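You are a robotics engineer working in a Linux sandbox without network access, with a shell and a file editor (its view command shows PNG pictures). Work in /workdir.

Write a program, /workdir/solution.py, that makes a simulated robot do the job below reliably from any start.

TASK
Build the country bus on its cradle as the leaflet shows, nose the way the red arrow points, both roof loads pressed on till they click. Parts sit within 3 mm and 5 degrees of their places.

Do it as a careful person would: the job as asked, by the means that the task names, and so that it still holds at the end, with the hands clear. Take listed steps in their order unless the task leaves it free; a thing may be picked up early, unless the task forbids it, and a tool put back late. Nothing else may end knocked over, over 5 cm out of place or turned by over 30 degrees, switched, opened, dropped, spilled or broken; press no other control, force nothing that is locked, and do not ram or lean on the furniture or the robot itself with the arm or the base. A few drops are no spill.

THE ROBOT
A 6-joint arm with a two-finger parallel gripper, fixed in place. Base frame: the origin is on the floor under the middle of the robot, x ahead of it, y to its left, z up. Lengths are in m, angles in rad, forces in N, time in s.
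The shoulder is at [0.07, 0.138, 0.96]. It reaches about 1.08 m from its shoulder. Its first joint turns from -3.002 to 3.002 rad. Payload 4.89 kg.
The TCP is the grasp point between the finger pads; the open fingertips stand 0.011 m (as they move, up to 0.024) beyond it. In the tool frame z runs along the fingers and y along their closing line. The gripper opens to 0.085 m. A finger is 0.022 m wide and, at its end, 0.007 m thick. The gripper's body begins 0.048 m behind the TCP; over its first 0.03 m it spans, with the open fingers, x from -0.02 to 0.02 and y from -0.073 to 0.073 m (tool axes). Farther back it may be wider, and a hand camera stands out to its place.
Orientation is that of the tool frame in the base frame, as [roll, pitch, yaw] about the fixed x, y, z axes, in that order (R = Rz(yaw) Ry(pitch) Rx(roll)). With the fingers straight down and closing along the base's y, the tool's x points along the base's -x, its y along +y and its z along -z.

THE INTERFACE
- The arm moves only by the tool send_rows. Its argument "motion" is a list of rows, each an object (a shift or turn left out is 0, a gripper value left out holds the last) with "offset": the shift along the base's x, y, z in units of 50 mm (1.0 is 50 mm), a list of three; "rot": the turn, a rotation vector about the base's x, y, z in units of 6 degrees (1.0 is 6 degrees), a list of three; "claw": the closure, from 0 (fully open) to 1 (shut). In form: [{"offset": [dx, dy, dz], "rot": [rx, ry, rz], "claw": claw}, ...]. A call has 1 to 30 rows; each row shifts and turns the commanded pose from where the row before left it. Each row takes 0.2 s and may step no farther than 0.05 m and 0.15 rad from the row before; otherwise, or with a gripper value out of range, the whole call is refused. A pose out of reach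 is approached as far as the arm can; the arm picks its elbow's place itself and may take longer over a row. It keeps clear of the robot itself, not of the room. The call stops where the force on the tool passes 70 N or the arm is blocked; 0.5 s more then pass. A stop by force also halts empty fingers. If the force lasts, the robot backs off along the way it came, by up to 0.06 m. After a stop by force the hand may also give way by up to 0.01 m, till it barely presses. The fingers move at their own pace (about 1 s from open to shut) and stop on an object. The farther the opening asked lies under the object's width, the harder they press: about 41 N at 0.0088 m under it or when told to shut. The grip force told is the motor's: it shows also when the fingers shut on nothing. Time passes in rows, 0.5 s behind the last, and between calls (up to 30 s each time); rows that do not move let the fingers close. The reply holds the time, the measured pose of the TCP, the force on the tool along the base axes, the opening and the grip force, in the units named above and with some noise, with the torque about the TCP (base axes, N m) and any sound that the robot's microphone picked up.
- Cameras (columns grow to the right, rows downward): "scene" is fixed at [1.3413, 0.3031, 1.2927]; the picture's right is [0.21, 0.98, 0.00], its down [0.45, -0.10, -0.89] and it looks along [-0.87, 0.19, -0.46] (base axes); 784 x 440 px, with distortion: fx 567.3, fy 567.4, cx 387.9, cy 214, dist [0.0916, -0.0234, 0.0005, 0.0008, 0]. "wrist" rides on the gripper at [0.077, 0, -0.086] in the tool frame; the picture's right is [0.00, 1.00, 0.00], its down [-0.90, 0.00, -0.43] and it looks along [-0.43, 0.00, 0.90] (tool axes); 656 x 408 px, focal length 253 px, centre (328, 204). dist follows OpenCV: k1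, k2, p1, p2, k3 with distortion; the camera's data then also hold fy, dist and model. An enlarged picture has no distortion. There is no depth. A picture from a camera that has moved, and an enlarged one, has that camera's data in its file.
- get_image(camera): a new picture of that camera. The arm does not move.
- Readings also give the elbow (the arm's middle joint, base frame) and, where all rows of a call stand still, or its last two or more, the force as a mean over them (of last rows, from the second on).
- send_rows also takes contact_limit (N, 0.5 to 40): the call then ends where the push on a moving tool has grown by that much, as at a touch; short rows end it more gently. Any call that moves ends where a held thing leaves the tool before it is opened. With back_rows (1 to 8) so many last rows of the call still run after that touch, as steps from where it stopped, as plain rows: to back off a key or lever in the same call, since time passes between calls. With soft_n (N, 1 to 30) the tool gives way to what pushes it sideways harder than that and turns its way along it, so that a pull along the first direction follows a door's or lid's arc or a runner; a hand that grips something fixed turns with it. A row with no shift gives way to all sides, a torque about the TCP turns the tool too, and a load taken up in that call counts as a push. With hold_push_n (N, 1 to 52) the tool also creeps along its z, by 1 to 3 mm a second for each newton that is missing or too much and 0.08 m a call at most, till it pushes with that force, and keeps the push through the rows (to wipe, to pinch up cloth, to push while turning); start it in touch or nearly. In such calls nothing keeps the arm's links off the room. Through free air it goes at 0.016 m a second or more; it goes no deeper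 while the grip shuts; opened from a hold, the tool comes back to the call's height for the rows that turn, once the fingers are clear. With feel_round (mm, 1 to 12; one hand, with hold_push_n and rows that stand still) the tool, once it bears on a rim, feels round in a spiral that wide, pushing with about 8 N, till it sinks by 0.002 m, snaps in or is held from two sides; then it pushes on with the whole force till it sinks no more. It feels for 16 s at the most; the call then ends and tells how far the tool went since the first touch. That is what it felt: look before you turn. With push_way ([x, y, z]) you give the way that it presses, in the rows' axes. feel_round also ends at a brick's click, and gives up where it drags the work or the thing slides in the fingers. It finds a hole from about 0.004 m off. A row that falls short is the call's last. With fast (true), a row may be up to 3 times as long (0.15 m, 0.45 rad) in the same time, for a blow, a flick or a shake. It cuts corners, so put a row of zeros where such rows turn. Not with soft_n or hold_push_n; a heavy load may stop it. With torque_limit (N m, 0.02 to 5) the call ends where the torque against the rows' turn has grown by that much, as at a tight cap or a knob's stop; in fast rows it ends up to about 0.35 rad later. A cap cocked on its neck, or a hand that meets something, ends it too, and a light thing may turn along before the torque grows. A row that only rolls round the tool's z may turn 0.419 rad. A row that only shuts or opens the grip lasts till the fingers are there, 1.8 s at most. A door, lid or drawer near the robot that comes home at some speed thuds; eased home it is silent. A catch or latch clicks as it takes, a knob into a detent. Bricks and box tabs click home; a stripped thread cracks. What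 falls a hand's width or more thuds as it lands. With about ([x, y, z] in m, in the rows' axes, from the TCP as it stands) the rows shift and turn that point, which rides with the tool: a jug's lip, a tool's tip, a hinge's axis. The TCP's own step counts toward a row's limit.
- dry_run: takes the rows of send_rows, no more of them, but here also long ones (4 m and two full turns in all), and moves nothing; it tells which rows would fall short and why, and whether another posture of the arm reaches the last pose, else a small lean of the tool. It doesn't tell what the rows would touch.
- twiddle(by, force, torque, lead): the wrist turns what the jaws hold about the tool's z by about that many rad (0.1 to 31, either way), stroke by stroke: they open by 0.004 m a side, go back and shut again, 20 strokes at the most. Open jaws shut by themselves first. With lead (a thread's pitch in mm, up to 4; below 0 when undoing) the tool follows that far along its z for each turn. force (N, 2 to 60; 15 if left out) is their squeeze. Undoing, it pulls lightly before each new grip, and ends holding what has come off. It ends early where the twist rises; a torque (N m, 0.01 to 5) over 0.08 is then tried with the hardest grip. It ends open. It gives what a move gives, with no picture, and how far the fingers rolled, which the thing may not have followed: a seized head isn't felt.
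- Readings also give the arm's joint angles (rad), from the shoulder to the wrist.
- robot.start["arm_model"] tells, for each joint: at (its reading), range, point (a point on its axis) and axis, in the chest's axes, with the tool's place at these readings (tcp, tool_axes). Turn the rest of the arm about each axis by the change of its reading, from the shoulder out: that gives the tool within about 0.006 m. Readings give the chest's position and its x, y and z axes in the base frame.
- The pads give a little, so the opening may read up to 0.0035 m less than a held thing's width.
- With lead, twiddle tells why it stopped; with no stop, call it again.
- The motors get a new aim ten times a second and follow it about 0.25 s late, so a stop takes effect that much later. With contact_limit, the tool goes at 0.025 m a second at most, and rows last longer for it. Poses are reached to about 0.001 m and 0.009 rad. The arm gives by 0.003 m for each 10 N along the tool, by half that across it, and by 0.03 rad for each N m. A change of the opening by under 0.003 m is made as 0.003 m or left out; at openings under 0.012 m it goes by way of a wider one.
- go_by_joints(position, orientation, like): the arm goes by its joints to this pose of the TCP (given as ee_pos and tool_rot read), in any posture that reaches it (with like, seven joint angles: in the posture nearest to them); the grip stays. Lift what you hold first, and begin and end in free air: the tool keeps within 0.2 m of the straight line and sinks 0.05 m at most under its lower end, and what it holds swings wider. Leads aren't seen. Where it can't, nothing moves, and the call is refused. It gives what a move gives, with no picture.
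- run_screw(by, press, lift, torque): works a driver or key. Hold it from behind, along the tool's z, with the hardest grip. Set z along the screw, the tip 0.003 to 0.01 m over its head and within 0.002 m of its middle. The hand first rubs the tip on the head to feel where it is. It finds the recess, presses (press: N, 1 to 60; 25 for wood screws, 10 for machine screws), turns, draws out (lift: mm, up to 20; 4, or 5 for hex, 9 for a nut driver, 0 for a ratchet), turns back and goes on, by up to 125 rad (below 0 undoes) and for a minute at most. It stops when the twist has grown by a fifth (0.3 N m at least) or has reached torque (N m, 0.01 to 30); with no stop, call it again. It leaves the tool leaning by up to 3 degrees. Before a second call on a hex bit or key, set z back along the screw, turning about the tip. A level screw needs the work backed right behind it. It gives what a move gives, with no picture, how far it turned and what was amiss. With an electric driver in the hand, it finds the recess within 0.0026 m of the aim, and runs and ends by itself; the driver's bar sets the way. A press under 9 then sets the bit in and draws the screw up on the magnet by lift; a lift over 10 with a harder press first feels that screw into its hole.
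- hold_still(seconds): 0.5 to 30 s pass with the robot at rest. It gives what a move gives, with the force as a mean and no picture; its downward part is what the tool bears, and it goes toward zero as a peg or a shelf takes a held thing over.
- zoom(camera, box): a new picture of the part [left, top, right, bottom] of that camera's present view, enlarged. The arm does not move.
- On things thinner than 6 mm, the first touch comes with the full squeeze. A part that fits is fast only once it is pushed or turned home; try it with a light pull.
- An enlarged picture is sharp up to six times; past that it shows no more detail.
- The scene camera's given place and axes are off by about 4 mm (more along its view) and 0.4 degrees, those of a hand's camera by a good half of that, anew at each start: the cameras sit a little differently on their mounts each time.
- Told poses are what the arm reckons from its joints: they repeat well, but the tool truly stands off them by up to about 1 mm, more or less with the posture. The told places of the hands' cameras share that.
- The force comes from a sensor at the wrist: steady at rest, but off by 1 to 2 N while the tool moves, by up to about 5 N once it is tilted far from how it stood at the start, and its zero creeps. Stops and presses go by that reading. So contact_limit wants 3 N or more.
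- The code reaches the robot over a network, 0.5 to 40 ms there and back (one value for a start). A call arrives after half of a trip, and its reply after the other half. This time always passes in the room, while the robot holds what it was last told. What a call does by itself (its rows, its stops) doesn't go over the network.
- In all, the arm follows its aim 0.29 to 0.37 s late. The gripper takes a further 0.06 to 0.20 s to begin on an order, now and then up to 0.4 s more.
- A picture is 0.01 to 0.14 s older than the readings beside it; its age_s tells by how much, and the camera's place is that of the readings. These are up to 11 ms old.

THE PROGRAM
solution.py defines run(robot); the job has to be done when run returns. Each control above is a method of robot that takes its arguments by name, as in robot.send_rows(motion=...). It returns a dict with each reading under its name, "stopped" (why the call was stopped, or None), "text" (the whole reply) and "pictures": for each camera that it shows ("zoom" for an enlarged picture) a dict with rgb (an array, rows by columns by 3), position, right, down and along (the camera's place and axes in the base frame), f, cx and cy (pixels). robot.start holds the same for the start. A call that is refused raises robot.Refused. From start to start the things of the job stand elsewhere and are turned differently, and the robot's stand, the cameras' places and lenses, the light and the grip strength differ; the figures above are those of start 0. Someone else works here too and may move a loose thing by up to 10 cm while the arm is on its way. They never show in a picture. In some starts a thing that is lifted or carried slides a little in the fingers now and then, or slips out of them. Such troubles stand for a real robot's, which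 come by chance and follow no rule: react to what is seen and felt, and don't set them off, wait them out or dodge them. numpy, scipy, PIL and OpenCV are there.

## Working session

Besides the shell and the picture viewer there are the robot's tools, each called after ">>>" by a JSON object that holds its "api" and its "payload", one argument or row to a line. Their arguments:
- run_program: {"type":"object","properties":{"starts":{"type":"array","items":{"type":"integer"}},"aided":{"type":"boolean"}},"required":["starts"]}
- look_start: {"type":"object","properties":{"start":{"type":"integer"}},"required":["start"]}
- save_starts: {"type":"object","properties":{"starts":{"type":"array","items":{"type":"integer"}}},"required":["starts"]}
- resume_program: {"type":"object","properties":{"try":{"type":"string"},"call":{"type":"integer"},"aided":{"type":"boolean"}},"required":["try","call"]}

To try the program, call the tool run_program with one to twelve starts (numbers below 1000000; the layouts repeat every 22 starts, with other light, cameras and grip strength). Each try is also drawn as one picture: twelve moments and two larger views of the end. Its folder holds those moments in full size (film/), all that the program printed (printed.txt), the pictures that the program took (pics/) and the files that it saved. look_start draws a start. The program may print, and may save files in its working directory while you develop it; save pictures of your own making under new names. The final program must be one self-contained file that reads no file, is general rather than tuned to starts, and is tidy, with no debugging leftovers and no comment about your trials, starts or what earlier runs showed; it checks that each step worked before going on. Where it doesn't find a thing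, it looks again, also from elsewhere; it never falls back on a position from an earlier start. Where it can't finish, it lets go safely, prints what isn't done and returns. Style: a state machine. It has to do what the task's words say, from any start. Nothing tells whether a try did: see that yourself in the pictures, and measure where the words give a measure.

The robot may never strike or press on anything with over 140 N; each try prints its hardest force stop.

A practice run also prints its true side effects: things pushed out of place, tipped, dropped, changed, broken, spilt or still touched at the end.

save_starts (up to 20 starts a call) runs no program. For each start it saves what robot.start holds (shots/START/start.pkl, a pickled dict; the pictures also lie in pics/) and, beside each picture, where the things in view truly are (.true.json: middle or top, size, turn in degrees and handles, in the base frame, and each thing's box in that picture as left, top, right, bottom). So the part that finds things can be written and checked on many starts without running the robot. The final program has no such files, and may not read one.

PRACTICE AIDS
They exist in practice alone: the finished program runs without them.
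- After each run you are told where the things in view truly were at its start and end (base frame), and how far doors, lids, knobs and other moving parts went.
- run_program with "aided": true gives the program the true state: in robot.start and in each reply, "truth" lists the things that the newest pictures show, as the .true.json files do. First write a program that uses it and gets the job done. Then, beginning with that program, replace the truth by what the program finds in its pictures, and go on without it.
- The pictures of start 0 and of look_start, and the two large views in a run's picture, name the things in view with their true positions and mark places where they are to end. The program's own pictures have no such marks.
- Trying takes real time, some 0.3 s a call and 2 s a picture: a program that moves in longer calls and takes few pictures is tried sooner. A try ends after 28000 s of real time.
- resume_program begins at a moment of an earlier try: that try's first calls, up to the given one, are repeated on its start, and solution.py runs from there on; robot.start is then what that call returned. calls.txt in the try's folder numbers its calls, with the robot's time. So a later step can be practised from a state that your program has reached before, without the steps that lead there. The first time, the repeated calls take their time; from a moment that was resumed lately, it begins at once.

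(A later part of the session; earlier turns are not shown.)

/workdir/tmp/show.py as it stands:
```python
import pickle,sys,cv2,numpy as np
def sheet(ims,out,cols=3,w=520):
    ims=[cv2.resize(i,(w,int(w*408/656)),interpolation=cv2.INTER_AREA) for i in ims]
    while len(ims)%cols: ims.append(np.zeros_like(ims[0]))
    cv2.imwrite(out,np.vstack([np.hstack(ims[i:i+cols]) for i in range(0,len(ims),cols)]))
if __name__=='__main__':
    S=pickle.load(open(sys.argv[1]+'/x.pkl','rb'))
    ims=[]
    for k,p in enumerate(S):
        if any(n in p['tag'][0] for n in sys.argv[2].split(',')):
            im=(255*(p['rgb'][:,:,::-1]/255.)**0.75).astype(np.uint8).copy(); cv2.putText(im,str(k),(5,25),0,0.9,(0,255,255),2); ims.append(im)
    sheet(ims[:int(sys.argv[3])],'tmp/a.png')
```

```bash
cd /workdir; cat src/35_finder.py src/40_arm.py
```

```text
# ---------------------------------------------------------------- recognising things

# The spans of hue (degrees), saturation and value that each paint shows beside the table's grey.
PAINTS = {
    "red": ((-3, 10), (0.42, 1), (0.2, 9)),
    "orange": ((15, 22.5), (0.46, 1), (0.2, 9)),
    "wood": ((24.5, 32), (0.36, 0.8), (0.15, 9)),
    "tan": ((26, 37), (0.26, 0.54), (0.2, 9)),
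    "yellow": ((33, 48), (0.44, 1), (0.2, 9)),
    "green": ((70, 150), (0.2, 0.7), (0.12, 9)),
    "blue": ((214, 232), (0.28, 1), (0.12, 9)),
    "cream": ((28, 50), (0.09, 0.32), (0.6, 9)),
    "silver": (None, (-1, 0.13), (0.4, 9)),
    "table": (None, (-1, 0.04), (0.6, 1.2)),
}


def within(values, span, soft):
    return np.clip(1 + np.minimum(values - span[0], span[1] - values) / soft, 0, 1)


def likeness(tints, colour):
    """How well the pixels' tints fit a paint, from 0 to 1."""
    hue, saturation, value = np.moveaxis(tints, -1, 0)
    if colour == "any":
        return np.ones_like(value)
    if colour == "black":
        return within(value, (-1, 0.5), 0.25) * within(saturation * value, (-1, 0.08), 0.07)
    hues, saturations, values = PAINTS[colour]
    like = within(saturation, saturations, 0.02 + 0.2 * abs(saturations[0]) if hues else 0.06) * within(value, values, 0.15)
    return like * within((hue + 60) % 360 - 60, hues, 2.5 + 0.8 / np.maximum(value, 0.1)) if hues else like


def explained(picture, bodies):
    """How far each pixel is accounted for by the hand or by one of the bodies."""
    share, grow = np.zeros(picture.rgb.shape[:2], np.float32), np.ones((5, 5), np.uint8)
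    for body in bodies:
        where = cv2.dilate(picture.silhouette(body), grow) > 0
        if where.any():
            tints = picture.tints()[where]
            like = np.max([likeness(tints, colour) for colour in body.model.colours if colour != "any"], 0)
            share[where] = np.maximum(share[where], like)
    share = cv2.morphologyEx(share, cv2.MORPH_CLOSE, grow)
    for hand in picture.shot.hand:
        share[cv2.dilate(picture.silhouette(hand), grow) > 0] = 1
    return share


def leads(picture, kind, free, level):
    """Places over the level where the picture has an unexplained patch of the kind's colours."""
    tints, model, found = picture.tints(), kind.model, []
    level += 15 * MM
    pixel = picture.project(picture.on_level(picture.centre, level))[1] / picture.f
    sigma = 0.5 * model.radius / pixel
    shrink = max(1, int(sigma / 4))
    for rank, colour in enumerate(kind.keys):
        like = likeness(tints, colour)
        if colour == "silver":
            value = (100 * tints[..., 2]).clip(0, 255).astype(np.uint8)
            like = like * within(np.abs(value - cv2.medianBlur(value, 21).astype(np.float32)), (30, 999), 18)
        small = cv2.resize((like * free).astype(np.float32), None, fx=1 / shrink, fy=1 / shrink, interpolation=cv2.INTER_AREA)
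        density = cv2.GaussianBlur(small, (0, 0), sigma / shrink)
        expected = model.area * (model.skin_colours == colour).mean() / 5 / (3 * np.pi * (sigma * pixel) ** 2)
        peaks = (density >= ndimage.maximum_filter(density, 2 * int(sigma / shrink) + 1)) & (density > 0.12 * expected)
        for v, u in np.argwhere(peaks):
            oddness = abs(np.log(density[v, u] / expected)) + rank
            found.append((oddness, picture.on_level(np.array([u + 0.5, v + 0.5]) * shrink, level)))
    return [place for oddness, place in sorted(found, key=lambda lead: lead[0]) if oddness < 2.5]


def facing_skin(picture, body, others, most):
    """Some of the body's skin points that the picture shows: points, colours and seen areas."""
    model = body.model
    facing = (unit(apply(inverse(body.T), picture.camera()[:3, 3]) - model.skin) * model.skin_normals).sum(1)
    which = np.flatnonzero(facing > 0.15)
    every = max(1.0, len(which) / most)
    which = which[np.argsort(which * 0.618034 % 1)[:most]]
    points = apply(body.T, model.skin[which])
    seen = in_sight(picture, points, [body] + [b for b in others if b is not body])
    return points[seen], model.skin_colours[which[seen]], facing[which[seen]] * every * (1.5 * model.step) ** 2


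def colour_support(pictures, body, others):
    """How well the pictures show the body's colours, and the share of its skin that they see."""
    right, total = np.zeros((2, len(body.model.colours)))
    for picture in pictures:
        points, colours, areas = facing_skin(picture, body, others, 600)
        pixels = picture.project(points)[0].astype(int)
        tints = picture.tints()[pixels[:, 1], pixels[:, 0]]
        for k, colour in enumerate(body.model.colours):
            if colour != "any":
                right[k] += likeness(tints[colours == colour], colour) @ areas[colours == colour]
                total[k] += areas[colours == colour].sum()
    weights = (total + 20 * MM ** 2) ** -0.3
    return float(right @ weights / (total @ weights + 1e-12)), total.sum() / body.model.area


def quality(pictures, body, others):
    """How well the pictures bear the body out, from 0 to 1, by its edges and its colours."""
    colours, seen = colour_support(pictures, body, others)
    if seen < 1 / 60:
        return 0.0
    clashes = any(body.cuts(other) for other in others if other is not body)
    return edge_support(pictures, body, others) * colours * (0.6 if clashes else 1.0)


class Scanner:
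    """Slides a kind's outline and colours over a coarse copy of a picture."""
    SLANTS, EDGE_WORTH = 8, 3 * MM

    def __init__(self, picture, kind, place, others):
        self.kind, self.pixel = kind, max(0.9 * MM, kind.model.radius / 60)
        self.full, self.others = picture, others
        fine = picture.project(place)[1] / picture.f
        self.picture = picture.reduced(max(1.0, self.pixel / fine))
        self.pixel = max(self.pixel, fine)
        tints, free = self.picture.tints(), 1 - explained(self.picture, others)
        plain = likeness(tints, "table")
        layers = []
        for colour in kind.model.colours:
            like = likeness(tints, colour)
            layers.append(free * (like * (2 - plain) - 1) - 0.2 * (1 - free))
        gx, gy = self.picture.slopes()
        for angle in np.arange(self.SLANTS) * np.pi / self.SLANTS:
            c, s = np.cos(angle), np.sin(angle)
            response = np.maximum(np.linalg.norm(gx * c + gy * s, axis=2) - np.linalg.norm(gy * c - gx * s, axis=2), 0)
            layers.append(cv2.GaussianBlur(response ** 2 / (response ** 2 + 0.03 ** 2), (0, 0), 0.8) * 2 - 0.5)
        self.pad = int(kind.model.radius / self.pixel) + 30
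        self.layers = np.pad(np.array(layers, np.float32), [(0, 0), (self.pad,) * 2, (self.pad,) * 2])

    def template(self, body):
        picture = self.picture
        points, colours, areas = facing_skin(picture, body, (), 130)
        edges, normals, rim = visible_edges(picture, body, (), 150)
        slants = np.round(np.arctan2(normals[:, 1], normals[:, 0]) / np.pi * self.SLANTS).astype(int) % self.SLANTS
        length = max(1.0, len(body.model.edge_rows) / 2 / 150) * body.model.step
        pixels, depth = picture.project(np.vstack([points, edges]))
        return (pixels, np.r_[np.searchsorted(body.model.colours, colours), len(body.model.colours) + slants],
                np.r_[areas, np.where(rim, 1.0, 0.5) * length * self.EDGE_WORTH] / depth ** 2)

    def slide(self, T, reach, stride):
        """The best score of the pose within reach on its level, and the pose that has it."""
        body = Body(self.kind, T)
        pixels, layers, weights = self.template(body)
        steps = np.arange(-(reach / self.pixel // stride), reach / self.pixel // stride + 1).astype(int) * stride
        shifts = np.array(list(itertools.product(steps, steps)))
        _, height, width = self.layers.shape
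        at = np.floor(pixels).astype(int) + self.pad
        spots = (layers * height * width + at @ [1, width])[:, None] + shifts @ [1, width]
        scores = weights @ self.layers.take(spots, mode="clip")
        middle = body.middle()
        there = self.picture.on_level(self.picture.project(middle)[0] + shifts[np.argmax(scores)], middle[2])
        return scores.max(), shifted(T, there - middle)

    def search(self, poses, reach, step, keep=4):
        """The best few distinct poses near the given ones, which are a step of yaw apart."""
        stride = 2 if reach < 14 * self.pixel else 3
        best = []
        for _, T in sorted((self.slide(T, reach, stride) for T in poses), key=lambda item: -item[0]):
            if all(apart(self.kind, T, other)[1] > min(2.5 * step, 37 * DEG) for other in best):
                best.append(T)
            if len(best) == 2 * keep:
                break
        finer = [max((self.slide(spun(self.kind, T, share * step), 3.1 * self.pixel, 1)
                      for share in (-0.5, -0.25, 0, 0.25, 0.5)), key=lambda item: item[0]) for T in best]
        return sorted(finer, key=lambda item: -item[0])[:keep]

    def bodies(self, found, give):
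        """The better of the scored poses as bodies that are fitted to the full picture."""
        bodies = [Body(self.kind, T) for score, T in found if score > max(0.0, 0.7 * found[0][0])]
        for body in bodies:
            fit([self.full], {body: give}, others=self.others, reach=2 * self.pixel)
            body.quality = quality([self.full], body, self.others)
        return bodies


def spun(kind, T, angle, axis=Z):
    """The pose turned about an axis through the thing's middle."""
    middle = apply(T, kind.model.centre)
    return pose(middle) @ pose(R=turn(axis * angle)) @ pose(-middle) @ T


def apart(kind, A, B):
    """The distance and the angle between two poses of a thing, its symmetries aside."""
    A = kind.twin_near(A, B)
    return norm(apply(A, kind.model.centre) - apply(B, kind.model.centre)), norm(difference(A, B)[3:])


def resting_poses(kind, place, level, step):
    """The kind in each of its rests and at each step of yaw, with its middle over the place."""
    for rest in kind.rests:
        middle = apply(rest, kind.model.centre) * [1, 1, 0]
        T = shifted(rest, np.r_[place[:2], level] - middle)
        for angle in np.arange(0, 2 * np.pi - 1e-6, step):
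            if angle and apart(kind, spun(kind, T, angle), T)[1] < 0.4 * step:
                break
            yield spun(kind, T, angle)


def tipping_axes(T):
    """Four level axes, along and across a thing that lies at T."""
    along = unit(T[:3, np.argmin(np.abs(T[2, :3]))] * [1, 1, 0])
    return [along, -along, np.cross(Z, along), np.cross(along, Z)]


def tipped(kind, T, angle, axis):
    """The thing tipped up out of its rest T, on one of its edges."""
    before, T = apply(T, kind.model.corners), spun(kind, T, angle, axis)
    after = apply(T, kind.model.corners)
    low = np.argmin(after[:, 2])
    return shifted(T, np.r_[before[low, :2], before[:, 2].min()] - after[low])


def leaning_poses(kind, place, level):
    """The kind tipped out of its rests in all directions, with its middle over the place."""
    for rest in resting_poses(kind, place, level, 30 * DEG):
        for axis, angle in itertools.product(tipping_axes(rest), (20, 40)):
            T = tipped(kind, rest, angle * DEG, axis)
            if apart(kind, T, rest)[1] > 10 * DEG:
                yield shifted(T, (place - apply(T, kind.model.centre)) * [1, 1, 0])


def brinks(kind, rest):
    """Poses on an edge from which the thing falls into that rest, each with the height of the fall."""
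    weight = kind.model.skin.mean(0)
    for axis in tipping_axes(rest):
        poses = [tipped(kind, rest, angle * DEG, axis) for angle in range(0, 91, 5)]
        heights = np.array([apply(T, weight)[2] for T in poses])
        steepest = np.argmax(np.r_[np.diff(heights), 0] <= 0.02 * MM) - 2
        for k in {steepest, 2 * steepest // 3}:
            if k > 1:
                yield poses[k], heights[k] - heights[0]


FREE = leeway(4 * MM, 8 * DEG)
ON_LEVEL = leeway([4 * MM, 4 * MM, 0.4 * MM], [0.5 * DEG, 0.5 * DEG, 8 * DEG])


def recognise(picture, kind, place, levels, others, give=ON_LEVEL):
    """Likely bodies of the kind that rest on one of the levels near the place."""
    step = (15 if kind.model.radius < 60 * MM else 7.5) * DEG
    scanner = Scanner(picture, kind, place, others)
    pixel = picture.project(place)[0]
    poses = [T for level in levels for T in resting_poses(kind, picture.on_level(pixel, level + 15 * MM), level, step)]
    found = scanner.search(poses, 8 * MM + 0.4 * kind.model.radius, step)
    return scanner.bodies(found, give)


def recognise_leaning(picture, kind, place, levels, others):
    """The like for a thing that leans on something."""
    scanner = Scanner(picture, kind, place, others)
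    pixel = picture.project(place)[0]
    poses = [T for level in levels for T in leaning_poses(kind, picture.on_level(pixel, level + 15 * MM), level)]
    return scanner.bodies(scanner.search(poses, 8 * MM + 0.4 * kind.model.radius, 30 * DEG, 6), FREE)


# ---------------------------------------------------------------- the arm

DOWN = np.diag([-1.0, 1.0, -1.0])
JOINT_CAP = 25 * MM
ROW_SHIFT, ROW_TURN, MOST_ROWS = 50 * MM, 6 * DEG, 30


class Trouble(Exception):
    """A step did not go as it should; the job may try it again."""


class NoWay(Trouble):
    """There is no clear way to a pose, or the arm does not reach it; nothing has been touched."""


class Chain:
    """The arm's kinematics in its elbow-up posture, from the model in the first readings."""

    def __init__(self, start):
        model, chest = start["arm_model"], pose(start["chest position"], np.array(start["chest axes"]).T)
        real = [k for k, axis in enumerate(model["axis"]) if any(axis)]
        points = apply(chest, np.array(model["point"])[real])
        axes = np.array(model["axis"])[real] @ chest[:3, :3].T
        tool = pose(apply(chest, np.array(model["tcp"])), chest[:3, :3] @ np.array(model["tool_axes"]).T)
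        wrist = points[4] + axes[4] * ((points[5] - points[4]) @ axes[4])
        self.base, self.ranges = points[0], np.array(model["range"])[real]
        self.side, self.elbow_side = (wrist - self.base) @ axes[1], (points[2] - self.base) @ axes[1]
        self.upper, self.fore = (norm(np.cross(points[k + 1] - points[k], axes[1])) for k in (1, 2))
        self.wrist, self.flange = norm(wrist - points[4]), (tool[:3, 3] - wrist) @ tool[:3, 2]

    def solve(self, T):
        """For tool poses: the joint angles, their least distance from trouble, and the links' ends."""
        x, z = T[..., :3, 0], T[..., :3, 2]
        wrist = T[..., :3, 3] - self.flange * z
        away = np.maximum(np.linalg.norm((wrist - self.base)[..., :2], axis=-1), self.side)
        swing = np.arctan2(wrist[..., 1] - self.base[1], wrist[..., 0] - self.base[0]) - np.arcsin(self.side / away)
        out = np.stack([np.cos(swing), np.sin(swing), 0 * swing], -1)
        side = np.cross(Z, out)
        link = unit(np.cross(z, side))
        knuckle = wrist - self.wrist * link
        ahead, above = ((knuckle - self.base) * out).sum(-1), (knuckle - self.base)[..., 2]
        cosine = (ahead ** 2 + above ** 2 - self.upper ** 2 - self.fore ** 2) / (2 * self.upper * self.fore)
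        bend = np.arccos(np.clip(cosine, -1, 1))
        lean = np.arctan2(ahead, above) - np.arctan2(self.fore * np.sin(bend), self.upper + self.fore * np.cos(bend))
        joints = np.stack([swing, lean, bend, lean + bend + np.arctan2(link[..., 2], (link * out).sum(-1)),
                           np.arccos(np.clip((z * side).sum(-1), -1, 1)),
                           np.arctan2((np.cross(x, link) * z).sum(-1), -(link * x).sum(-1))], -1)
        slack = np.minimum(joints - self.ranges[:, 0], self.ranges[:, 1] - joints).min(-1)
        slack = np.minimum.reduce([slack, bend - 0.15, np.sin(joints[..., 4]) - 0.35, 4 * (away - 2 * self.side)])
        elbow = self.base + self.upper * (np.sin(lean)[..., None] * out + np.cos(lean)[..., None] * Z)
        fore_end = knuckle + (self.elbow_side - self.side) * side
        links = np.stack([elbow + self.elbow_side * side, fore_end, fore_end - JOINT_CAP * side, knuckle,
                          knuckle - JOINT_CAP * link, wrist, wrist - JOINT_CAP * z, wrist + 0.07 * z], -2)
        return joints, slack, links

    def reaches(self, T):
        return self.solve(T)[1] > 0.04

    def arc(self, A, B):
        """Poses from A to B round the robot's base, turning the way that the last joint allows."""
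        def polar(T):
            at, tilt = T[:3, 3] - self.base, align(-Z, T[:3, 2])
            R = tilt.T @ T[:3, :3] @ DOWN
            return np.r_[np.hypot(*at[:2]), np.arctan2(at[1], at[0]), at[2], np.arctan2(R[1, 0], R[0, 0]), rotvec(tilt)]

        def cartesian(v):
            at = self.base + [v[0] * np.cos(v[1]), v[0] * np.sin(v[1]), v[2]]
            return pose(at, turn(v[4:]) @ turn(Z * v[3]) @ DOWN)

        start, change = polar(A), polar(B) - polar(A)
        turned = np.diff(self.solve(np.array([A, B]))[0], axis=0)[0]
        change[3] += 2 * np.pi * np.round((turned[0] - turned[5] - change[3]) / (2 * np.pi))
        count = int(max(norm(change[:3]) / 0.03, norm(change[3:]) / 0.12)) + 1
        return [cartesian(start + change * (k + 1) / count) for k in range(count)]


def rows_through(start, path, pace, most_turn=0.13):
    """Rows that lead from the start through the path's poses, each at most pace long."""
    rows = []
    for here, there in zip([start] + list(path), path):
        delta = difference(there, here)
        count = int(max(norm(delta[:3]) / pace, norm(delta[3:]) / most_turn) - 1e-6) + 1
        row = {"offset": (delta[:3] / count / ROW_SHIFT).tolist()}
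        if norm(delta[3:]) > 1e-5:
            row["rot"] = (delta[3:] / count / ROW_TURN).tolist()
        rows += [row] * count
    return rows


class Arm:
    """The robot's controls, with the readings of the latest reply."""

    def __init__(self, robot):
        self.robot, self.chain = robot, Chain(robot.start)
        self.mount, self.heard = np.eye(4), ""
        self.read(robot.start)

    def read(self, reply):
        self.T = pose(reply["ee_pos"], Rotation.from_euler("xyz", reply["tool_rot"]).as_matrix())
        self.opening = reply["grip_width"]
        self.stopped = reply["stopped"]
        self.heard += " " + str(reply.get("heard", ""))

    def send(self, rows, **options):
        """Runs the rows; tells whether they all ran."""
        aim = self.T[:3, 3]
        for first in range(0, len(rows), MOST_ROWS):
            batch = rows[first:first + MOST_ROWS]
            aim = aim + ROW_SHIFT * np.sum([row.get("offset", [0, 0, 0]) for row in batch], 0)
            self.read(self.robot.send_rows(motion=batch, **options))
            if self.stopped or norm(self.T[:3, 3] - aim) > 15 * MM:
                return False
        return True

    def follow(self, path, pace=0.045, opening=None, **options):
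        """Moves through the poses and comes to rest; tells whether nothing stopped it."""
        rows = rows_through(self.T, path, pace) + [{}, {}]
        if opening is not None:
            rows[0] = dict(rows[0], claw=self.claw(opening))
        return self.send(rows, **options)

    def go(self, path, **options):
        """Like follow, for a path that has to be free and in reach."""
        self.follow(path, **options)
        if self.stopped:
            raise Trouble(f"the arm stopped: {self.stopped}")
        if norm(difference(path[-1], self.T) * [1, 1, 1, 0.1, 0.1, 0.1]) > 5 * MM:
            raise NoWay("the arm fell short")

    def feel(self, T, limit, pace=5 * MM):
        """Moves slowly to the pose; tells whether it got there without touching anything."""
        return self.follow([T], pace, contact_limit=limit)

    def clicked(self):
        """Whether a click has been heard since this was last asked."""
        heard, self.heard = self.heard, ""
        return "snap" in heard or "click" in heard

    @staticmethod
    def claw(opening):
        return float(np.clip(1 - opening / FULL_OPENING, 0, 1))

    def set_opening(self, opening):
        self.send([{"claw": self.claw(opening)}, {}])

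    def scene_picture(self):
        return Picture(self.robot.get_image(camera="scene")["pictures"]["scene"], Shot())

    def picture(self):
        shot = Shot(self.mount, [Body(HandShape.at(self.opening), self.T)])
        return Picture(self.robot.get_image(camera="wrist")["pictures"]["wrist"], shot)

    def enlarge(self, wide, points, margin):
        """The part of the hand's present picture that has the points in it, with a margin (m)."""
        pixels, depth = wide.project(points)
        pixels = pixels.clip(0, wide.size)
        span = np.ptp(pixels, axis=0) + 2 * margin * wide.f / np.median(depth)
        size = wide.size * np.clip((span / wide.size).max(), 1 / 6, 1)
        corner = np.clip((pixels.min(0) + pixels.max(0) - size) / 2, 0, wide.size - size)
        box = np.r_[corner, corner + size]
        picture = Picture(self.robot.zoom(camera="wrist", box=box.tolist())["pictures"]["zoom"], wide.shot)
        left, top, right, bottom = np.round(box).astype(int)
        picture.grey = wide.grey * picture.rgb.mean((0, 1)) / np.maximum(wide.rgb[top:bottom, left:right].mean((0, 1)), 1)
        return picture
```

```bash
cd /workdir; cat src/50_planner.py; cat tmp/dev.py; cat tmp/ed.py tmp/lib.py tmp/sh.py
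```

```text
# ---------------------------------------------------------------- keeping clear

AMPLE = 20 * MM
LINK_RADIUS = 52 * MM
EASY_REACH = 0.6


class Obstacles:
    """The table's level and points on all that stands on it, each with a margin to keep from it."""

    def __init__(self, chain, table, points, margins):
        self.chain, self.table = chain, table
        self.points, self.margins = points.astype(np.float32), margins.astype(np.float32)
        self.tree = cKDTree(points)

    def near(self, place):
        """Those that can matter to a hand at that place."""
        keep = np.linalg.norm((self.points - place)[:, :2], axis=1) < 0.5
        return Obstacles(self.chain, self.table, self.points[keep], self.margins[keep])

    def gap(self, T, opening, load=None):
        """The room round the arm, the hand and a solid that it holds, up to what is ample."""
        return self.tightest(T, opening, load)[0]

    def tightest(self, T, opening, load=None):
        """The gap, and the point that is nearest to the hand if that is what sets it."""
        hand, links = HandShape.at(opening), self.chain.solve(T)[2]
        corners = hand.corners if load is None else np.vstack([hand.corners, load.corners])
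        bones = np.linspace(links[:-1], links[1:], 9).reshape(-1, 3)
        room = min(AMPLE, (corners @ T[2, :3]).min() + T[2, 3] - self.table - 1.5 * MM,
                   min(bones[:, 2].min() - self.table, self.tree.query(bones, distance_upper_bound=0.1)[0].min()) - LINK_RADIUS)
        if room < 0:
            return room, None
        local = (self.points - T[:3, 3].astype(np.float32)) @ T[:3, :3].astype(np.float32)
        close = np.flatnonzero(inside(local, corners.min(0), corners.max(0)))
        local, culprit = local[close], None
        folded = np.c_[local[:, 0], np.abs(local[:, 1]), local[:, 2]]
        for solid, points in [(solid, folded) for solid in hand.half] + ([(load, local)] if load else []):
            which = np.flatnonzero(inside(points, solid.low, solid.high))
            gaps = solid.depth(points[which]) - self.margins[close[which]]
            if gaps.min(initial=room) < room:
                room, culprit = gaps.min(), self.points[close[which[np.argmin(gaps)]]]
        return room, culprit

    def blocks_view(self, eye, target, spare):
        """Whether something stands on the line of sight, up to the spare distance from its end."""
        line = np.linspace(eye, target + unit(eye - target) * spare, 40)
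        return self.tree.query(line, distance_upper_bound=0.01)[0].min() < 6 * MM


def inside(points, low, high, margin=AMPLE + 5 * MM):
    """Which of the points are within the margin of the box."""
    result = np.ones(len(points), bool)
    for k in (2, 0, 1):
        result &= np.abs(points[:, k] - (low[k] + high[k]) / 2) < (high[k] - low[k]) / 2 + margin
    return result


def transit(obstacles, start, end, opening, load=None):
    """The lowest clear path that rises from the start, swings over and comes down on the end."""
    chain, spare = obstacles.chain, 10 * MM if load is None else 18 * MM

    def pulled_in(T):
        inward = unit((chain.base - T[:3, 3]) * [1, 1, 0])
        tries = np.array([shifted(T, inward * k * 3 * MM) for k in range(50)])
        return tries[np.argmax(chain.reaches(tries))]

    for height in min(start[2, 3], end[2, 3]) + np.array([0, 15, 30, 45, 60, 80, 100, 130, 170, 220, 300]) * MM:
        ends = [shifted(T, Z * max(0.0, height - T[2, 3])) for T in (start, end)]
        path = [pulled_in(T) for T in [ends[0]] + chain.arc(*ends)]
        if chain.reaches(np.array(path)).all() and all(obstacles.gap(T, opening, load) > spare for T in path):
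            return path + [end]
    raise NoWay("there is no clear way for the arm")


def way_out(T):
    """The direction, as nearly up as can be, in which open fingers slide off what is between them."""
    return unit(Z - T[:3, 1] * T[2, 1])


def hover(obstacles, T, way, opening, load=None):
    """The nearest pose that way from T with room to spare all round."""
    for rise in np.arange(0, 0.2, 5 * MM):
        if obstacles.gap(shifted(T, way * rise), opening, load) > (12 * MM if load is None else 18 * MM):
            return shifted(T, way * rise)
    raise NoWay("there is no room over the place")


def fingertips_on(obstacles, now, point):
    """A clear and nearly upright tool pose that has the closed fingertips on the point."""
    out = unit((point - obstacles.chain.base) * [1, 1, 0])
    for lean in np.array([0, 8, 16, 24, 36, 48]) * DEG:
        axes = [turn(np.cross(out, Z) * lean) @ turn(Z * yaw * DEG) @ DOWN for yaw in range(0, 360, 15)]
        for R in sorted(axes, key=lambda R: norm(rotvec(R @ now[:3, :3].T))):
            T = pose(point - R[:, 2] * tip_reach(0), R)
            if obstacles.chain.solve(np.array([T, shifted(T, 40 * MM * Z)]))[1].min() > 0.1 and obstacles.gap(T, 0) > 5 * MM:
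                return T
    raise NoWay("there is no clear way to press there")


def way_into_the_open(obstacles, tool, cloud, length):
    """The level shift of that length which frees a thing most, with the tool riding on it."""
    walls = cKDTree(obstacles.points[obstacles.points[:, 2] > cloud[:, 2].min() + 3 * MM])

    def merit(shift):
        room = [min(walls.query(cloud[::5] + shift * share)[0].min(), length) for share in (0.2, 0.5, 1)]
        return sum(room) - 0.5 * abs(norm((tool[:3, 3] + shift - obstacles.chain.base)[:2]) - EASY_REACH)

    for shift in sorted((T[:3, 0] * length for T in turns(Z, 16)), key=merit, reverse=True):
        path = [shifted(tool, shift * share) for share in (0.3, 0.6, 1)]
        if all(obstacles.chain.reaches(T) and obstacles.gap(T, 0) > 0 for T in path):
            return shift
    raise NoWay("there is no way into the open")


SIGHT = turn(-Y * 10 * DEG) @ Z


def viewpoint(obstacles, now, opening, target, distance, wanted, size, lengthwise=np.zeros(3)):
    """A clear tool pose from which the camera sees the target, near one of the wanted directions.

    The picture's long side is laid lengthwise where that is given.
    """
    options = []
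    for yaw, lean, share in itertools.product(range(0, 360, 15), (-35, -20, -10, 0, 10, 20, 30, 40), (1, 1.25, 1.6)):
        R = turn(Z * yaw * DEG) @ turn(-Y * lean * DEG) @ DOWN
        cost = np.arccos((np.array(wanted) @ R @ SIGHT).max().clip(-1, 1)) * 4 + abs(lean) / 60 + 2 * (share - 1)
        cost += norm(np.cross(R[:, 1], lengthwise))
        options.append((cost, pose(target - R @ (SIGHT * distance * share + LENS[:3, 3]), R)))
    costs, poses = (np.array(column) for column in zip(*options))
    joints, slack, _ = obstacles.chain.solve(poses)
    costs += 0.3 * np.abs(joints[:, 5] - obstacles.chain.solve(now)[0][5]) + 2 * np.maximum(0.3 - slack, 0)
    for k in np.argsort(costs):
        T = poses[k]
        if slack[k] > 0.1 and obstacles.gap(T, opening) > 15 * MM \
                and not obstacles.blocks_view(apply(T, LENS[:3, 3]), target, size):
            return T
    raise NoWay("there is no clear place to look from")


# ---------------------------------------------------------------- choosing grips

def openings_for(width):
    return [max(width + spare * MM, 14 * MM) for spare in (14, 9, 5)]


class Grips:
    """Tool poses in a thing's own frame, with the width that each takes and a cost."""
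    known = {}

    def __init__(self, kind, poses, widths, costs):
        self.kind, self.poses, self.widths = kind, np.array(poses), np.array(widths)
        self.costs, self.spares = np.array(costs, np.float32), {}

    @classmethod
    def of(cls, kind):
        if kind not in cls.known:
            cls.known[kind] = cls(kind, *zip(*(grip for site in kind.sites for grip in cls._at_site(kind, site))))
        return cls.known[kind]

    @classmethod
    def as_held(cls, kind, in_hand, width):
        """The one grip in which the thing is held now."""
        grips = cls(kind, [inverse(in_hand)], [width], [0.0])
        grips.spares[0] = openings_for(width)
        return grips

    @staticmethod
    def _at_site(kind, site):
        at, width, y = np.array(site.at) * MM, site.width * MM, site.axis
        grid = np.array(list(itertools.product(np.arange(-39, 40, 2) * MM, repeat=2))) @ [np.roll(y, 1), np.roll(y, 2)]
        solid = [kind.model.colour_at(at + grid + s * y * (width / 2 - 0.8 * MM)) != "" for s in (-1, 1)]
        face, rows = grid[solid[0] & solid[1]], []
        for angle in range(0, 360, 10):
            z = turn(y * angle * DEG) @ np.roll(y, 1)
            x = np.cross(y, z)
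            for bite, side in itertools.product((10, 7, 4) if site.curved else (10, 7, 4, 2, -1), (0, -4, 4, -8, 8)):
                area = 4 * np.sum((np.abs(face @ x / MM - side) < 11) & (np.abs(face @ z / MM - bite + 18) < 18))
                tcp = at + x * side * MM + z * (bite * MM - tip_reach(width))
                rows += [(pose(tcp, np.array([s * x, s * y, z]).T), area, abs(side) / 20 + (10 - bite) / 30) for s in (-1, 1)]
        best = min(250, max(area for _, area, _ in rows))
        return [(T, width, site.cost + cost + 2 * max(0, 1 - area / best) ** 2)
                for T, area, cost in rows if area > 0.18 * best]

    def clears(self, T, opening):
        """Whether the hand, at that pose in the thing's frame, is clear of the thing."""
        local = apply(inverse(T), self.kind.model.cloud)
        local[:, 1] = np.abs(local[:, 1])
        return all(solid.depth(local[inside(local, solid.low, solid.high, MM)]).min(initial=1) > 0.7 * MM
                   for solid in HandShape.at(opening).half)

    def openings(self, grip):
        """The openings, widest first, with which the hand gets round the thing for that grip."""
        if grip not in self.spares:
            T, width = self.poses[grip], self.widths[grip]
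            closes = self.clears(T, width + 3 * MM)
            self.spares[grip] = [opening for opening in openings_for(width) if closes and self.clears(T, opening)]
            if not self.spares[grip]:
                self.costs[grip] = np.inf
        return self.spares[grip]


class Stance:
    """A pose in which a thing is taken or left, and the cost of each grip of it there.

    The costs begin as bounds from reach and lean alone; settle adds the check for room.
    A thing that is left on an edge falls into another stance, its sequel.
    """

    def __init__(self, grips, T, obstacles, standoff=np.zeros(3), cost=0.0, sequel=None):
        self.grips, self.T, self.obstacles, self.standoff, self.cost = grips, T, obstacles, standoff, cost
        self.frames, self.opening, self.sequel = T @ grips.kind.twins, {}, sequel or self
        x, y, z = (self.frames[:, 2, :3] @ grips.poses[:, :3, k].T for k in range(3))
        height = self.frames[:, 2, :] @ grips.poses[:, :, 3].T - obstacles.table
        tips = height + z * tip_reach(grips.widths) - 11 * MM * np.abs(x) - (grips.widths / 2 + 9 * MM) * np.abs(y)
        housing = height - 72 * MM * z + np.minimum(112 * MM * x, -54 * MM * x)
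        twin, grip = np.nonzero((z < -0.15) & (np.abs(y) < 0.88) & (tips > 1.5 * MM) & (housing > 5 * MM))
        tools = self.frames[twin] @ grips.poses[grip]
        lifted = tools + pose(standoff + Z * 40 * MM) - np.eye(4)
        slack = np.minimum(obstacles.chain.solve(tools)[1], obstacles.chain.solve(lifted)[1])
        lean = np.arccos(-z[twin, grip].clip(-1, 1))
        self.costs = np.full(z.shape, np.inf, np.float32)
        self.costs[twin, grip] = np.where(
            slack > 0.06, 0.5 * (lean / (30 * DEG)) ** 2 + 6 * y[twin, grip] ** 2 + 3 * np.maximum(0.3 - slack, 0), np.inf)
        self.best = self.costs.min(0)

    def shun(self, failures):
        """Makes the grips dear that put the tool much where it was when something failed."""
        for T in failures:
            tools = inverse(T) @ self.frames[:, None] @ self.grips.poses
            turned = np.arccos(((np.trace(tools[..., :3, :3], axis1=2, axis2=3) - 1) / 2).clip(-1, 1))
            self.costs += 2 * ((turned < 25 * DEG) & (np.linalg.norm(tools[..., :3, 3], axis=2) < 20 * MM))
        self.best = self.costs.min(0)
        return self

    def tool(self, grip):
        """The tool's pose and opening for a grip that has been settled."""
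        twin = int(np.argmin(self.costs[:, grip]))
        return self.frames[twin] @ self.grips.poses[grip], self.opening[twin, grip]

    def settle(self, grip):
        """The grip's true cost here, found by checking its cheapest ways for room."""
        while True:
            twin = int(np.argmin(self.costs[:, grip]))
            if (twin, grip) in self.opening or np.isinf(self.costs[twin, grip]):
                self.best[grip] = self.costs[twin, grip]
                return self.best[grip]
            penalty, self.opening[twin, grip] = self._room(self.frames[twin], grip)
            self.costs[twin, grip] += penalty

    def _room(self, frame, grip):
        """A cost for the want of room round the hand, and the opening that has the least."""
        T, width, gap = frame @ self.grips.poses[grip], self.grips.widths[grip], self.obstacles.gap
        if not self.grips.openings(grip):
            return np.inf, None
        room, culprit = self.obstacles.tightest(T, width)
        if room <= 0:
            self._rule_out(culprit)
            return np.inf, None
        room, options = min(room, gap(shifted(T, self.standoff), width)), [(np.inf, None)]
        for opening in self.grips.openings(grip):
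            least = min(room, gap(T, opening))
            cost = max(0, 1 - least / (5 * MM)) ** 2 + 0.6 * max(0, 1 - (opening - width) / (14 * MM))
            above = [shifted(T, way_out(T) * rise * MM) for rise in (12, 30, 55, 80)]
            if least > 0 and cost < options[-1][0] and all(
                    gap(A, opening) > 0 and self.grips.clears(inverse(frame) @ A, opening) for A in above):
                options.append((cost, opening))
        return options[-1]

    def _rule_out(self, point):
        """Drops every grip in which the hand would stand where that point is."""
        if point is None:
            return
        for width in np.unique(self.grips.widths):
            twin, grip = np.nonzero(np.isfinite(self.costs) & (self.grips.widths == width))
            seen = np.einsum("kij,ki->kj", self.frames[:, :3, :3], point - self.frames[:, :3, 3])[twin]
            local = np.einsum("kij,ki->kj", self.grips.poses[grip, :3, :3], seen - self.grips.poses[grip, :3, 3])
            local[:, 1] = np.abs(local[:, 1])
            hit = np.any([solid.depth(local) < 0.8 * MM for solid in HandShape.at(width).half], 0)
            self.costs[twin[hit], grip[hit]] = np.inf
        self.best = self.costs.min(0)


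REGRASP_COST = 5.0


def cheapest_route(grips, start, stops, goal):
    """The cost of the cheapest way from start to goal by the stops, and its (stance, grip, stance) legs."""
    onward, via = [grips.costs + goal.best], [None]
    leave, take = np.array([stop.best for stop in stops]), np.array([stop.sequel.best for stop in stops])
    for _ in range(2 if stops else 0):
        via.append((take + onward[-1]).min(1) + [REGRASP_COST + stop.cost for stop in stops])
        onward.append(grips.costs + (leave + via[-1][:, None].astype(np.float32)).min(0))
    totals = np.array(onward) + start.best
    hops, grip = np.unravel_index(np.argmin(totals), totals.shape)
    cost, legs = totals[hops, grip], []
    for left in range(hops, 0, -1):
        stop = stops[int(np.argmin(leave[:, grip] + via[left]))]
        legs.append((start, int(grip), stop))
        start, grip = stop.sequel, np.argmin(stop.sequel.best + onward[left - 1])
    return cost, legs + [(start, int(grip), goal)]


def best_route(grips, start, stops, goal):
    """A cheap route that has room all along, as its cost and its first leg."""
    best, patience = (np.inf, None), 0.0
    for _ in range(1500):
        cost, legs = cheapest_route(grips, start, stops, goal)
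        if cost + patience >= best[0]:
            break
        cost = -REGRASP_COST
        for here, grip, there in legs:
            cost += there.settle(grip) + there.cost + REGRASP_COST
            cost += here.settle(grip) + grips.costs[grip] if np.isfinite(cost) else 0
        if cost < best[0]:
            best = cost, legs[0]
        patience += 0.005 * np.isfinite(best[0])
    return best
# ---- dev only: tracing
import time as _t, os as _os, pickle as _pk, builtins as _bi
_np=np.set_printoptions(precision=2,suppress=True,linewidth=200)
_S={'t':0,'n':0,'job':None,'pics':[],'drop':False}; _INJECT=0.45; _rng=np.random.default_rng()
_F=[]
def print(*a,**k):
    if not _F: _F.append(open('log.txt','w'))
    _bi.print(*a,file=_F[0],flush=True)
    if str(a[0]).startswith(('Not done','The bus is')): _bi.print(*a)
def _overlay(pic,bodies,others,name):
    im=(255*(pic.rgb[:,:,::-1]/255.)**0.75).astype(np.uint8).copy()
    for b in bodies:
        m=Match(pic,b,others,MM)
        if not m.count: continue
        for u,f in zip(pic.project(m.points)[0]-0.5,m.found()): cv2.circle(im,tuple(int(round(a*8)) for a in u),8,(0,255,0) if f>0.4 else (0,0,255),-1,cv2.LINE_AA,3)
    _os.makedirs('ov',exist_ok=True); cv2.imwrite(f'ov/{_S["n"]:04d}_{name}.jpg'.replace(' ','_'),im[::-1,::-1])
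def _log(*a): print(f'[{_S["t"]:6.1f} #{_S["n"]}]',*a)
def _state_of(j):
    w=j.world; B=w.bodies
    return dict(n=_S['n'],T=j.arm.T,opening=j.arm.opening,mount=j.arm.mount.copy(),bodies=[(b.kind.name,b.T.copy(),b.quality) for b in B],built=[B.index(b) for b in w.built],
        body=B.index(j.body) if j.body in B else None,step=j.steps.index(j.step) if False else [s is j.step for s in j.steps],steps=[B.index(s.body) if s.body in B else None for s in j.steps],ground=w.ground.astype(np.float32),failures=list(j.failures))
def _dump(name,**d):
    _os.makedirs('snap',exist_ok=True); _pk.dump(d,open(f'snap/{name}.pkl'.replace(' ','_'),'wb'))
class _Spy:
    def __init__(s,r): s.r=r; s.start=r.start; s.Refused=r.Refused; s.claw=0.
    def __getattr__(s,k):
        def f(**kw):
            drop=k=='send_rows' and _S['drop'] and len(kw['motion'])>7
            if drop:
                i=int(_rng.integers(3,len(kw['motion'])-2)); m=[dict(r) for r in kw['motion'][:i+2]]; m[i]['claw']=max(0.,s.claw-0.3); kw=dict(kw,motion=m); _S['drop']=False
            elif k=='send_rows':
                for r in kw['motion']: s.claw=r.get('claw',s.claw)
            rep=getattr(s.r,k)(**kw); _S['n']+=1
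            if drop: rep=dict(s.r.send_rows(motion=[{'claw':s.claw},{}]),stopped='injected: the held thing left the tool'); _S['n']+=1
            _S['t']=rep.get('time_s',_S['t'])
            if k in('get_image','zoom'):
                p=rep['pictures']['zoom' if k=='zoom' else kw['camera']]; _S['pics'].append((k,kw,dict(p,rgb=cv2.imencode('.jpg',np.asarray(p['rgb']),[1,97])[1]))); del _S['pics'][:-12]
            if k=='send_rows':
                snd=[l for l in rep['text'].split('\n') if any(w in l.lower() for w in ('sound','click','thud','heard','short'))]
                if rep['stopped'] or snd: _log('   stop:',str(rep['stopped']).replace('the force on the tool changed by as much as was asked','touch').replace('stopped in ','').split(';')[0][:90],kw.get('contact_limit'),'F',np.array(rep['ft_force']),'w',rep['grip_width'],snd or '')
            return rep
        return f
def _wrap(cls,name,after,before=None):
    old=getattr(cls,name)
    def new(self,*a,**k):
        c=_t.process_time()
        if before: before(self,*a,**k)
        try: r=old(self,*a,**k)
        except Trouble as e:
            _log(name,'TROUBLE',e); raise
        after(self,r,_t.process_time()-c,*a,**k); return r
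    new.__name__=name; setattr(cls,name,new)
def _d(A,B,F=None):
    d=difference(A,B); R=(B if F is None else F)[:3,:3]; return np.r_[d[:3]@R/MM,d[3:]@R/DEG]
def _state(name):
    def after(j,r,c,*a,**k):
        x=''
        if name=='plan':
            _dump(f'{_S["n"]:04d}_plan',**_state_of(j))
            if j.leg:
                a_,g,c_=j.leg; Ta,oa=a_.tool(g); Tc,oc=c_.tool(g)
                x=f'w{a_.grips.widths[g]*1e3:.0f} c{a_.grips.costs[g]:.1f}+{a_.best[g]:.1f}+{c_.best[g]:.1f} lean {np.arccos(-Ta[2,2].clip(-1,1))/DEG:.0f}>{np.arccos(-Tc[2,2].clip(-1,1))/DEG:.0f} open {oa*1e3:.0f} seat={j.seated(j.step,c_.T)}'+(' tip' if c_.sequel is not c_ else '')
        if name=='pick' and j.hold is not None:
            x=f'opening {j.arm.opening*1e3:.1f} of {j.hold.width*1e3:.1f}'; _S['ih']=j.hold.in_hand
            _S['drop']=j.step.tries==1 and _rng.random()<_INJECT
        if name=='carry': _S['drop']=False
        if name=='insert': x=f'{_d(j.body.T,j.hold.target,j.world.cradle.T)}'
        if name=='verify': x=f'{_d(j.body.kind.twin_near(j.body.T,j.seat(j.step)),j.seat(j.step))} q {j.body.quality:.2f}'; _overlay(_S['pic'],[j.body],j.world.bodies,'ver_'+j.body.kind.name)
        if name=='survey':
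            x=' '.join(f'{b.kind.name}:{b.quality:.2f}' for b in j.world.bodies)+f' lacks {[k.name for k in KIT if j.world.lacks(k)]}'; _dump('relief',relief=j.world.relief.astype(np.float32),start={k:v for k,v in j.robot.start.items() if k!='pictures'})
        if name not in('align','carry','release','find') or (r.__name__ not in('insert','align','verify','plan')): _log(name,j.step.kind.name if j.step else '','->',r.__name__ if r else None,f'cpu {c:.1f}',x)
        _S['job']=j
    return after
for _n in 'locate survey find plan pick carry align insert release press verify recover review finish divert make_room lower drag'.split():
    if hasattr(Job,_n): _wrap(Job,_n,_state(_n))
_wrap(Eyes,'calibrate',lambda e,r,c,d:_log('  mount',_d(e.arm.mount,np.eye(4)),'cradle',e.world.cradle.T[:3,3]*1e3,round(rotvec(e.world.cradle.T)[2]/DEG,2)))
_ez=Arm.enlarge
def _enl(self,*a):
    _S['pic']=_ez(self,*a); return _S['pic']
Arm.enlarge=_enl
def _pre(e,b,*a,**k):
    _S['pics']=[]; _S['pre']=dict(_state_of(_S['job']),kind=b.kind.name,bT=b.T.copy())
def _insp(e,r,c,b,*a,**k):
    _log('  inspect',b.kind.name,r,f'q {b.quality:.2f}',b.middle()*1e3,'up',b.T[2,:3],f'cpu {c:.1f}')
    _overlay(_S['pic'],[b],e.world.bodies,'insp_'+b.kind.name)
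_wrap(Eyes,'inspect',_insp)
def _meas(e,r,c,b,*a,**k):
    _log('  held',f'q {b.quality:.2f}',_d(inverse(e.arm.T)@b.T,_S['ih'],np.eye(4)),'slip',_S['pic'].shot.slip[:3]*1e3,f'cpu {c:.1f}')
    _overlay(_S['pic'],[b]+e.world.built,e.world.bodies,'held_'+b.kind.name)
    _dump(f'{_S["n"]:04d}_held',pics=_S['pics'],ih=_S['ih'],**_S['pre'])
_wrap(Eyes,'measure_held',_meas,_pre)
def _rev(e,r,c):
    for b,s,col in r: _log('  review',b.kind.name,_d(b.kind.twin_near(s.T,b.T),b.T),f'col {col:.2f} q {s.quality:.2f}')
    _overlay(_S['pic'],[s for b,s,_ in r],[],'review')
_wrap(Eyes,'look_over_bus',_rev)
_wrap(World,'forget',lambda w,r,c,b:_log('  forget',b.kind.name,b.middle()*1e3))
_wrap(Eyes,'track_down',lambda e,r,c,k,everywhere:_log('  track_down',k.name,everywhere,'lacks',e.world.lacks(k),f'cpu {c:.1f}'))
def run(robot):
    Job(_Spy(robot)).run()
def sub(f,a,b):
    f='/workdir/src/'+[x for x in __import__('os').listdir('/workdir/src') if x.startswith(str(f))][0]
    s=open(f).read(); assert s.count(a)==1,(f,a,s.count(a))
    open(f,'w').write(s.replace(a,b))
def between(f,a,z,b):
    f='/workdir/src/'+[x for x in __import__('os').listdir('/workdir/src') if x.startswith(str(f))][0]
    s=open(f).read(); assert s.count(a)==1,(f,a,s.count(a)); i=s.index(a); j=s.index(z,i+len(a)) if z else len(s)
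    open(f,'w').write(s[:i]+b+s[j:])
import glob,sys,os,pickle,json,time
os.chdir('/workdir'); sys.path.insert(0,'/workdir/tmp')
for _f in sorted(glob.glob('/workdir/src/[0-9]*.py')): exec(compile(open(_f).read(),_f,'exec'))
np.set_printoptions(precision=3,suppress=True,linewidth=200)
NAMES={'bus chassis':CHASSIS,'wheel set':WHEEL_SET,'bus bumper':BUMPER,'bus bonnet':BONNET,'bus body':BODY,'bus bench':BENCH,'windscreen panel':WINDSCREEN,'tail board':TAIL_BOARD,'spare wheel':SPARE_WHEEL,'bus roof':ROOF,'toy milk churn':CHURN,'toy coffee sack':SACK}
import sys,cv2,glob
sys.path.insert(0,'/workdir/tmp')
from show import sheet
d=sys.argv[1]; ims=[]
for n in sys.argv[2].split(','):
    f=sorted(glob.glob(f'{d}/ov/{int(n):04d}_*'))[0]; im=cv2.imread(f); cv2.putText(im,n,(5,25),0,0.9,(0,255,255),2); ims.append(im)
sheet(ims,'/workdir/tmp/a.png',int(sys.argv[3]) if len(sys.argv)>3 else 3,int(sys.argv[4]) if len(sys.argv)>4 else 520)
```

```bash
cd /workdir; ls runs | tail -12; grep -n "#6[2-9][0-9]\]" runs/015_start102/log.txt | cut -c1-190 | head -50; python tmp/sh.py runs/015_start102 635,638,641,654,677,680 3 520
```

```text
012_start28
012_start4
012_start7
013_start21
014_start1
014_start16
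014_start19
014_start3
015_start100
015_start101
015_start102
015_start103
225:[ 870.6 #620] verify bench -> find cpu 0.3 [ 0.62 -1.22  2.65  1.44 -0.6  -0.44] q 0.67
226:[ 873.0 #623]   inspect bench True q 0.69 [206.94 674.32 826.29] up [0.01 0.   1.  ] cpu 1.3
227:[ 873.0 #623] find bench -> accept cpu 1.3 
229:[ 878.9 #626]   inspect bench True q 0.75 [461.34 536.73 760.18] up [-0. -0.  1.] cpu 0.4
230:[ 878.9 #626] plan bench -> pick cpu 0.1 w6 c0.2+0.0+0.0 lean 0>0 open 20 seat=True
231:[ 887.8 #632] pick bench -> carry cpu 0.1 opening 6.0 of 5.6
232:[ 892.6 #635]   held q 0.69 [ 0.29 -0.04 -0.5  -0.01  0.13 -0.07] slip [ 0.07  0.15 -0.12] cpu 0.5
233:[ 895.1 #638]   held q 0.59 [ 0.96 -0.17 -2.32 -0.26 -0.2  -0.23] slip [ 0.11  0.12 -0.02] cpu 0.5
234:[ 897.0 #641]   held q 0.44 [ 1.27  0.04 -2.64 -0.43  0.41 -0.32] slip [ 0.15  0.14 -0.08] cpu 0.6
235:[ 900.5 #642]    stop: row 12: touch 5.0 F [-0.9  1.   0.9] w 0.006 
236:[ 902.0 #643]    stop: row 5: touch 10.0 F [-0.7  0.6  0.9] w 0.006 
237:[ 904.0 #644] insert TROUBLE the bench does not go in
239:[ 905.6 #645] recover bench -> carry cpu 0.0 
240:[ 907.3 #648]   held q 0.74 [ 1.35  0.1  -2.7  -0.53  0.62 -0.44] slip [ 0.    0.01 -0.05] cpu 0.6
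241:[ 909.8 #651]   held q 0.70 [ 1.61  0.03 -3.49 -0.7   0.49 -0.53] slip [ 0.06  0.11 -0.11] cpu 0.6
242:[ 911.7 #654]   held q 0.73 [ 2.01  0.15 -3.89 -0.85  0.5  -0.53] slip [ 0.07  0.21 -0.14] cpu 0.6
243:[ 915.2 #655]    stop: row 11: touch 5.0 F [-1.2  0.4  0.7] w 0.006 
244:[ 916.6 #656]    stop: row 4: touch 10.0 F [-0.8  0.6  0.6] w 0.006 
245:[ 918.5 #657] insert TROUBLE the bench does not go in
247:[ 920.1 #658] recover bench -> carry cpu 0.0 
248:[ 921.7 #661]   held q 0.73 [ 1.71  0.18 -4.01 -0.95  0.48 -0.59] slip [ 0.11  0.04 -0.17] cpu 0.6
249:[ 924.3 #664]   held q 0.58 [ 1.31  0.09 -3.89 -0.9  -0.75 -0.52] slip [ 0.11 -0.   -0.16] cpu 0.5
250:[ 926.2 #667]   held q 0.66 [ 1.24  0.09 -2.95 -0.83 -0.45 -0.56] slip [ 0.13  0.   -0.01] cpu 0.6
251:[ 928.1 #670]   held q 0.58 [ 1.32  0.27 -2.96 -0.79 -0.47 -0.51] slip [ 0.12  0.01 -0.19] cpu 0.6
252:[ 931.0 #671]    stop: row 8: touch 5.0 F [-1.5  0.3  0.3] w 0.006 
253:[ 933.0 #672]    stop: row 7: touch 10.0 F [-1.3  0.   1.1] w 0.006 
254:[ 935.0 #673] insert TROUBLE the bench does not go in
256:[ 936.7 #674] recover bench -> divert cpu 0.0 
257:[ 936.7 #674] divert bench -> carry cpu 0.4 
258:[ 940.5 #677]   held q 0.80 [ -7.43   0.18  -4.01  -0.77 -22.68  -0.62] slip [0. 0. 0.] cpu 0.3
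259:[ 942.5 #680]   held q 0.66 [ -9.87  -0.14  -1.38  -0.7  -22.34  -0.81] slip [0. 0. 0.] cpu 0.3
260:[ 944.4 #681]    stop: row 5: touch 5.0 F [-1.   0.6  0.1] w 0.006 
261:[ 944.4 #681] align TROUBLE the bench was held up on its way down
263:[ 946.0 #682] recover bench -> divert cpu 0.0 
264:[ 946.0 #682] divert bench -> carry cpu 0.4 
265:[ 948.1 #685]   held q 0.58 [ -8.93  -0.1   -1.23  -0.33 -20.3   -0.62] slip [0. 0. 0.] cpu 0.3
266:[ 950.2 #688]   held q 0.57 [ -9.3   -0.13  -0.03  -0.2  -20.23  -0.64] slip [0. 0. 0.] cpu 0.3
267:[ 951.6 #689]    stop: row 2: touch 5.0 F [-0.8  0.7  0. ] w 0.006 
268:[ 952.8 #690]    stop: row 3: touch 10.0 F [-0.6  0.8 -0.3] w 0.006 
269:[ 954.0 #691] insert TROUBLE the bench does not go in
271:[ 955.7 #692] recover bench -> lower cpu 0.0 
272:[ 959.0 #694]    stop: row 5: touch 5.0 F [-0.8  0.9  0.2] w 0.006 
273:[ 959.0 #694] lower bench -> release cpu 0.1 
274:[ 962.3 #696] release bench -> find cpu 0.0 
275:[ 962.3 #696] find bench -> review cpu 0.0 
```

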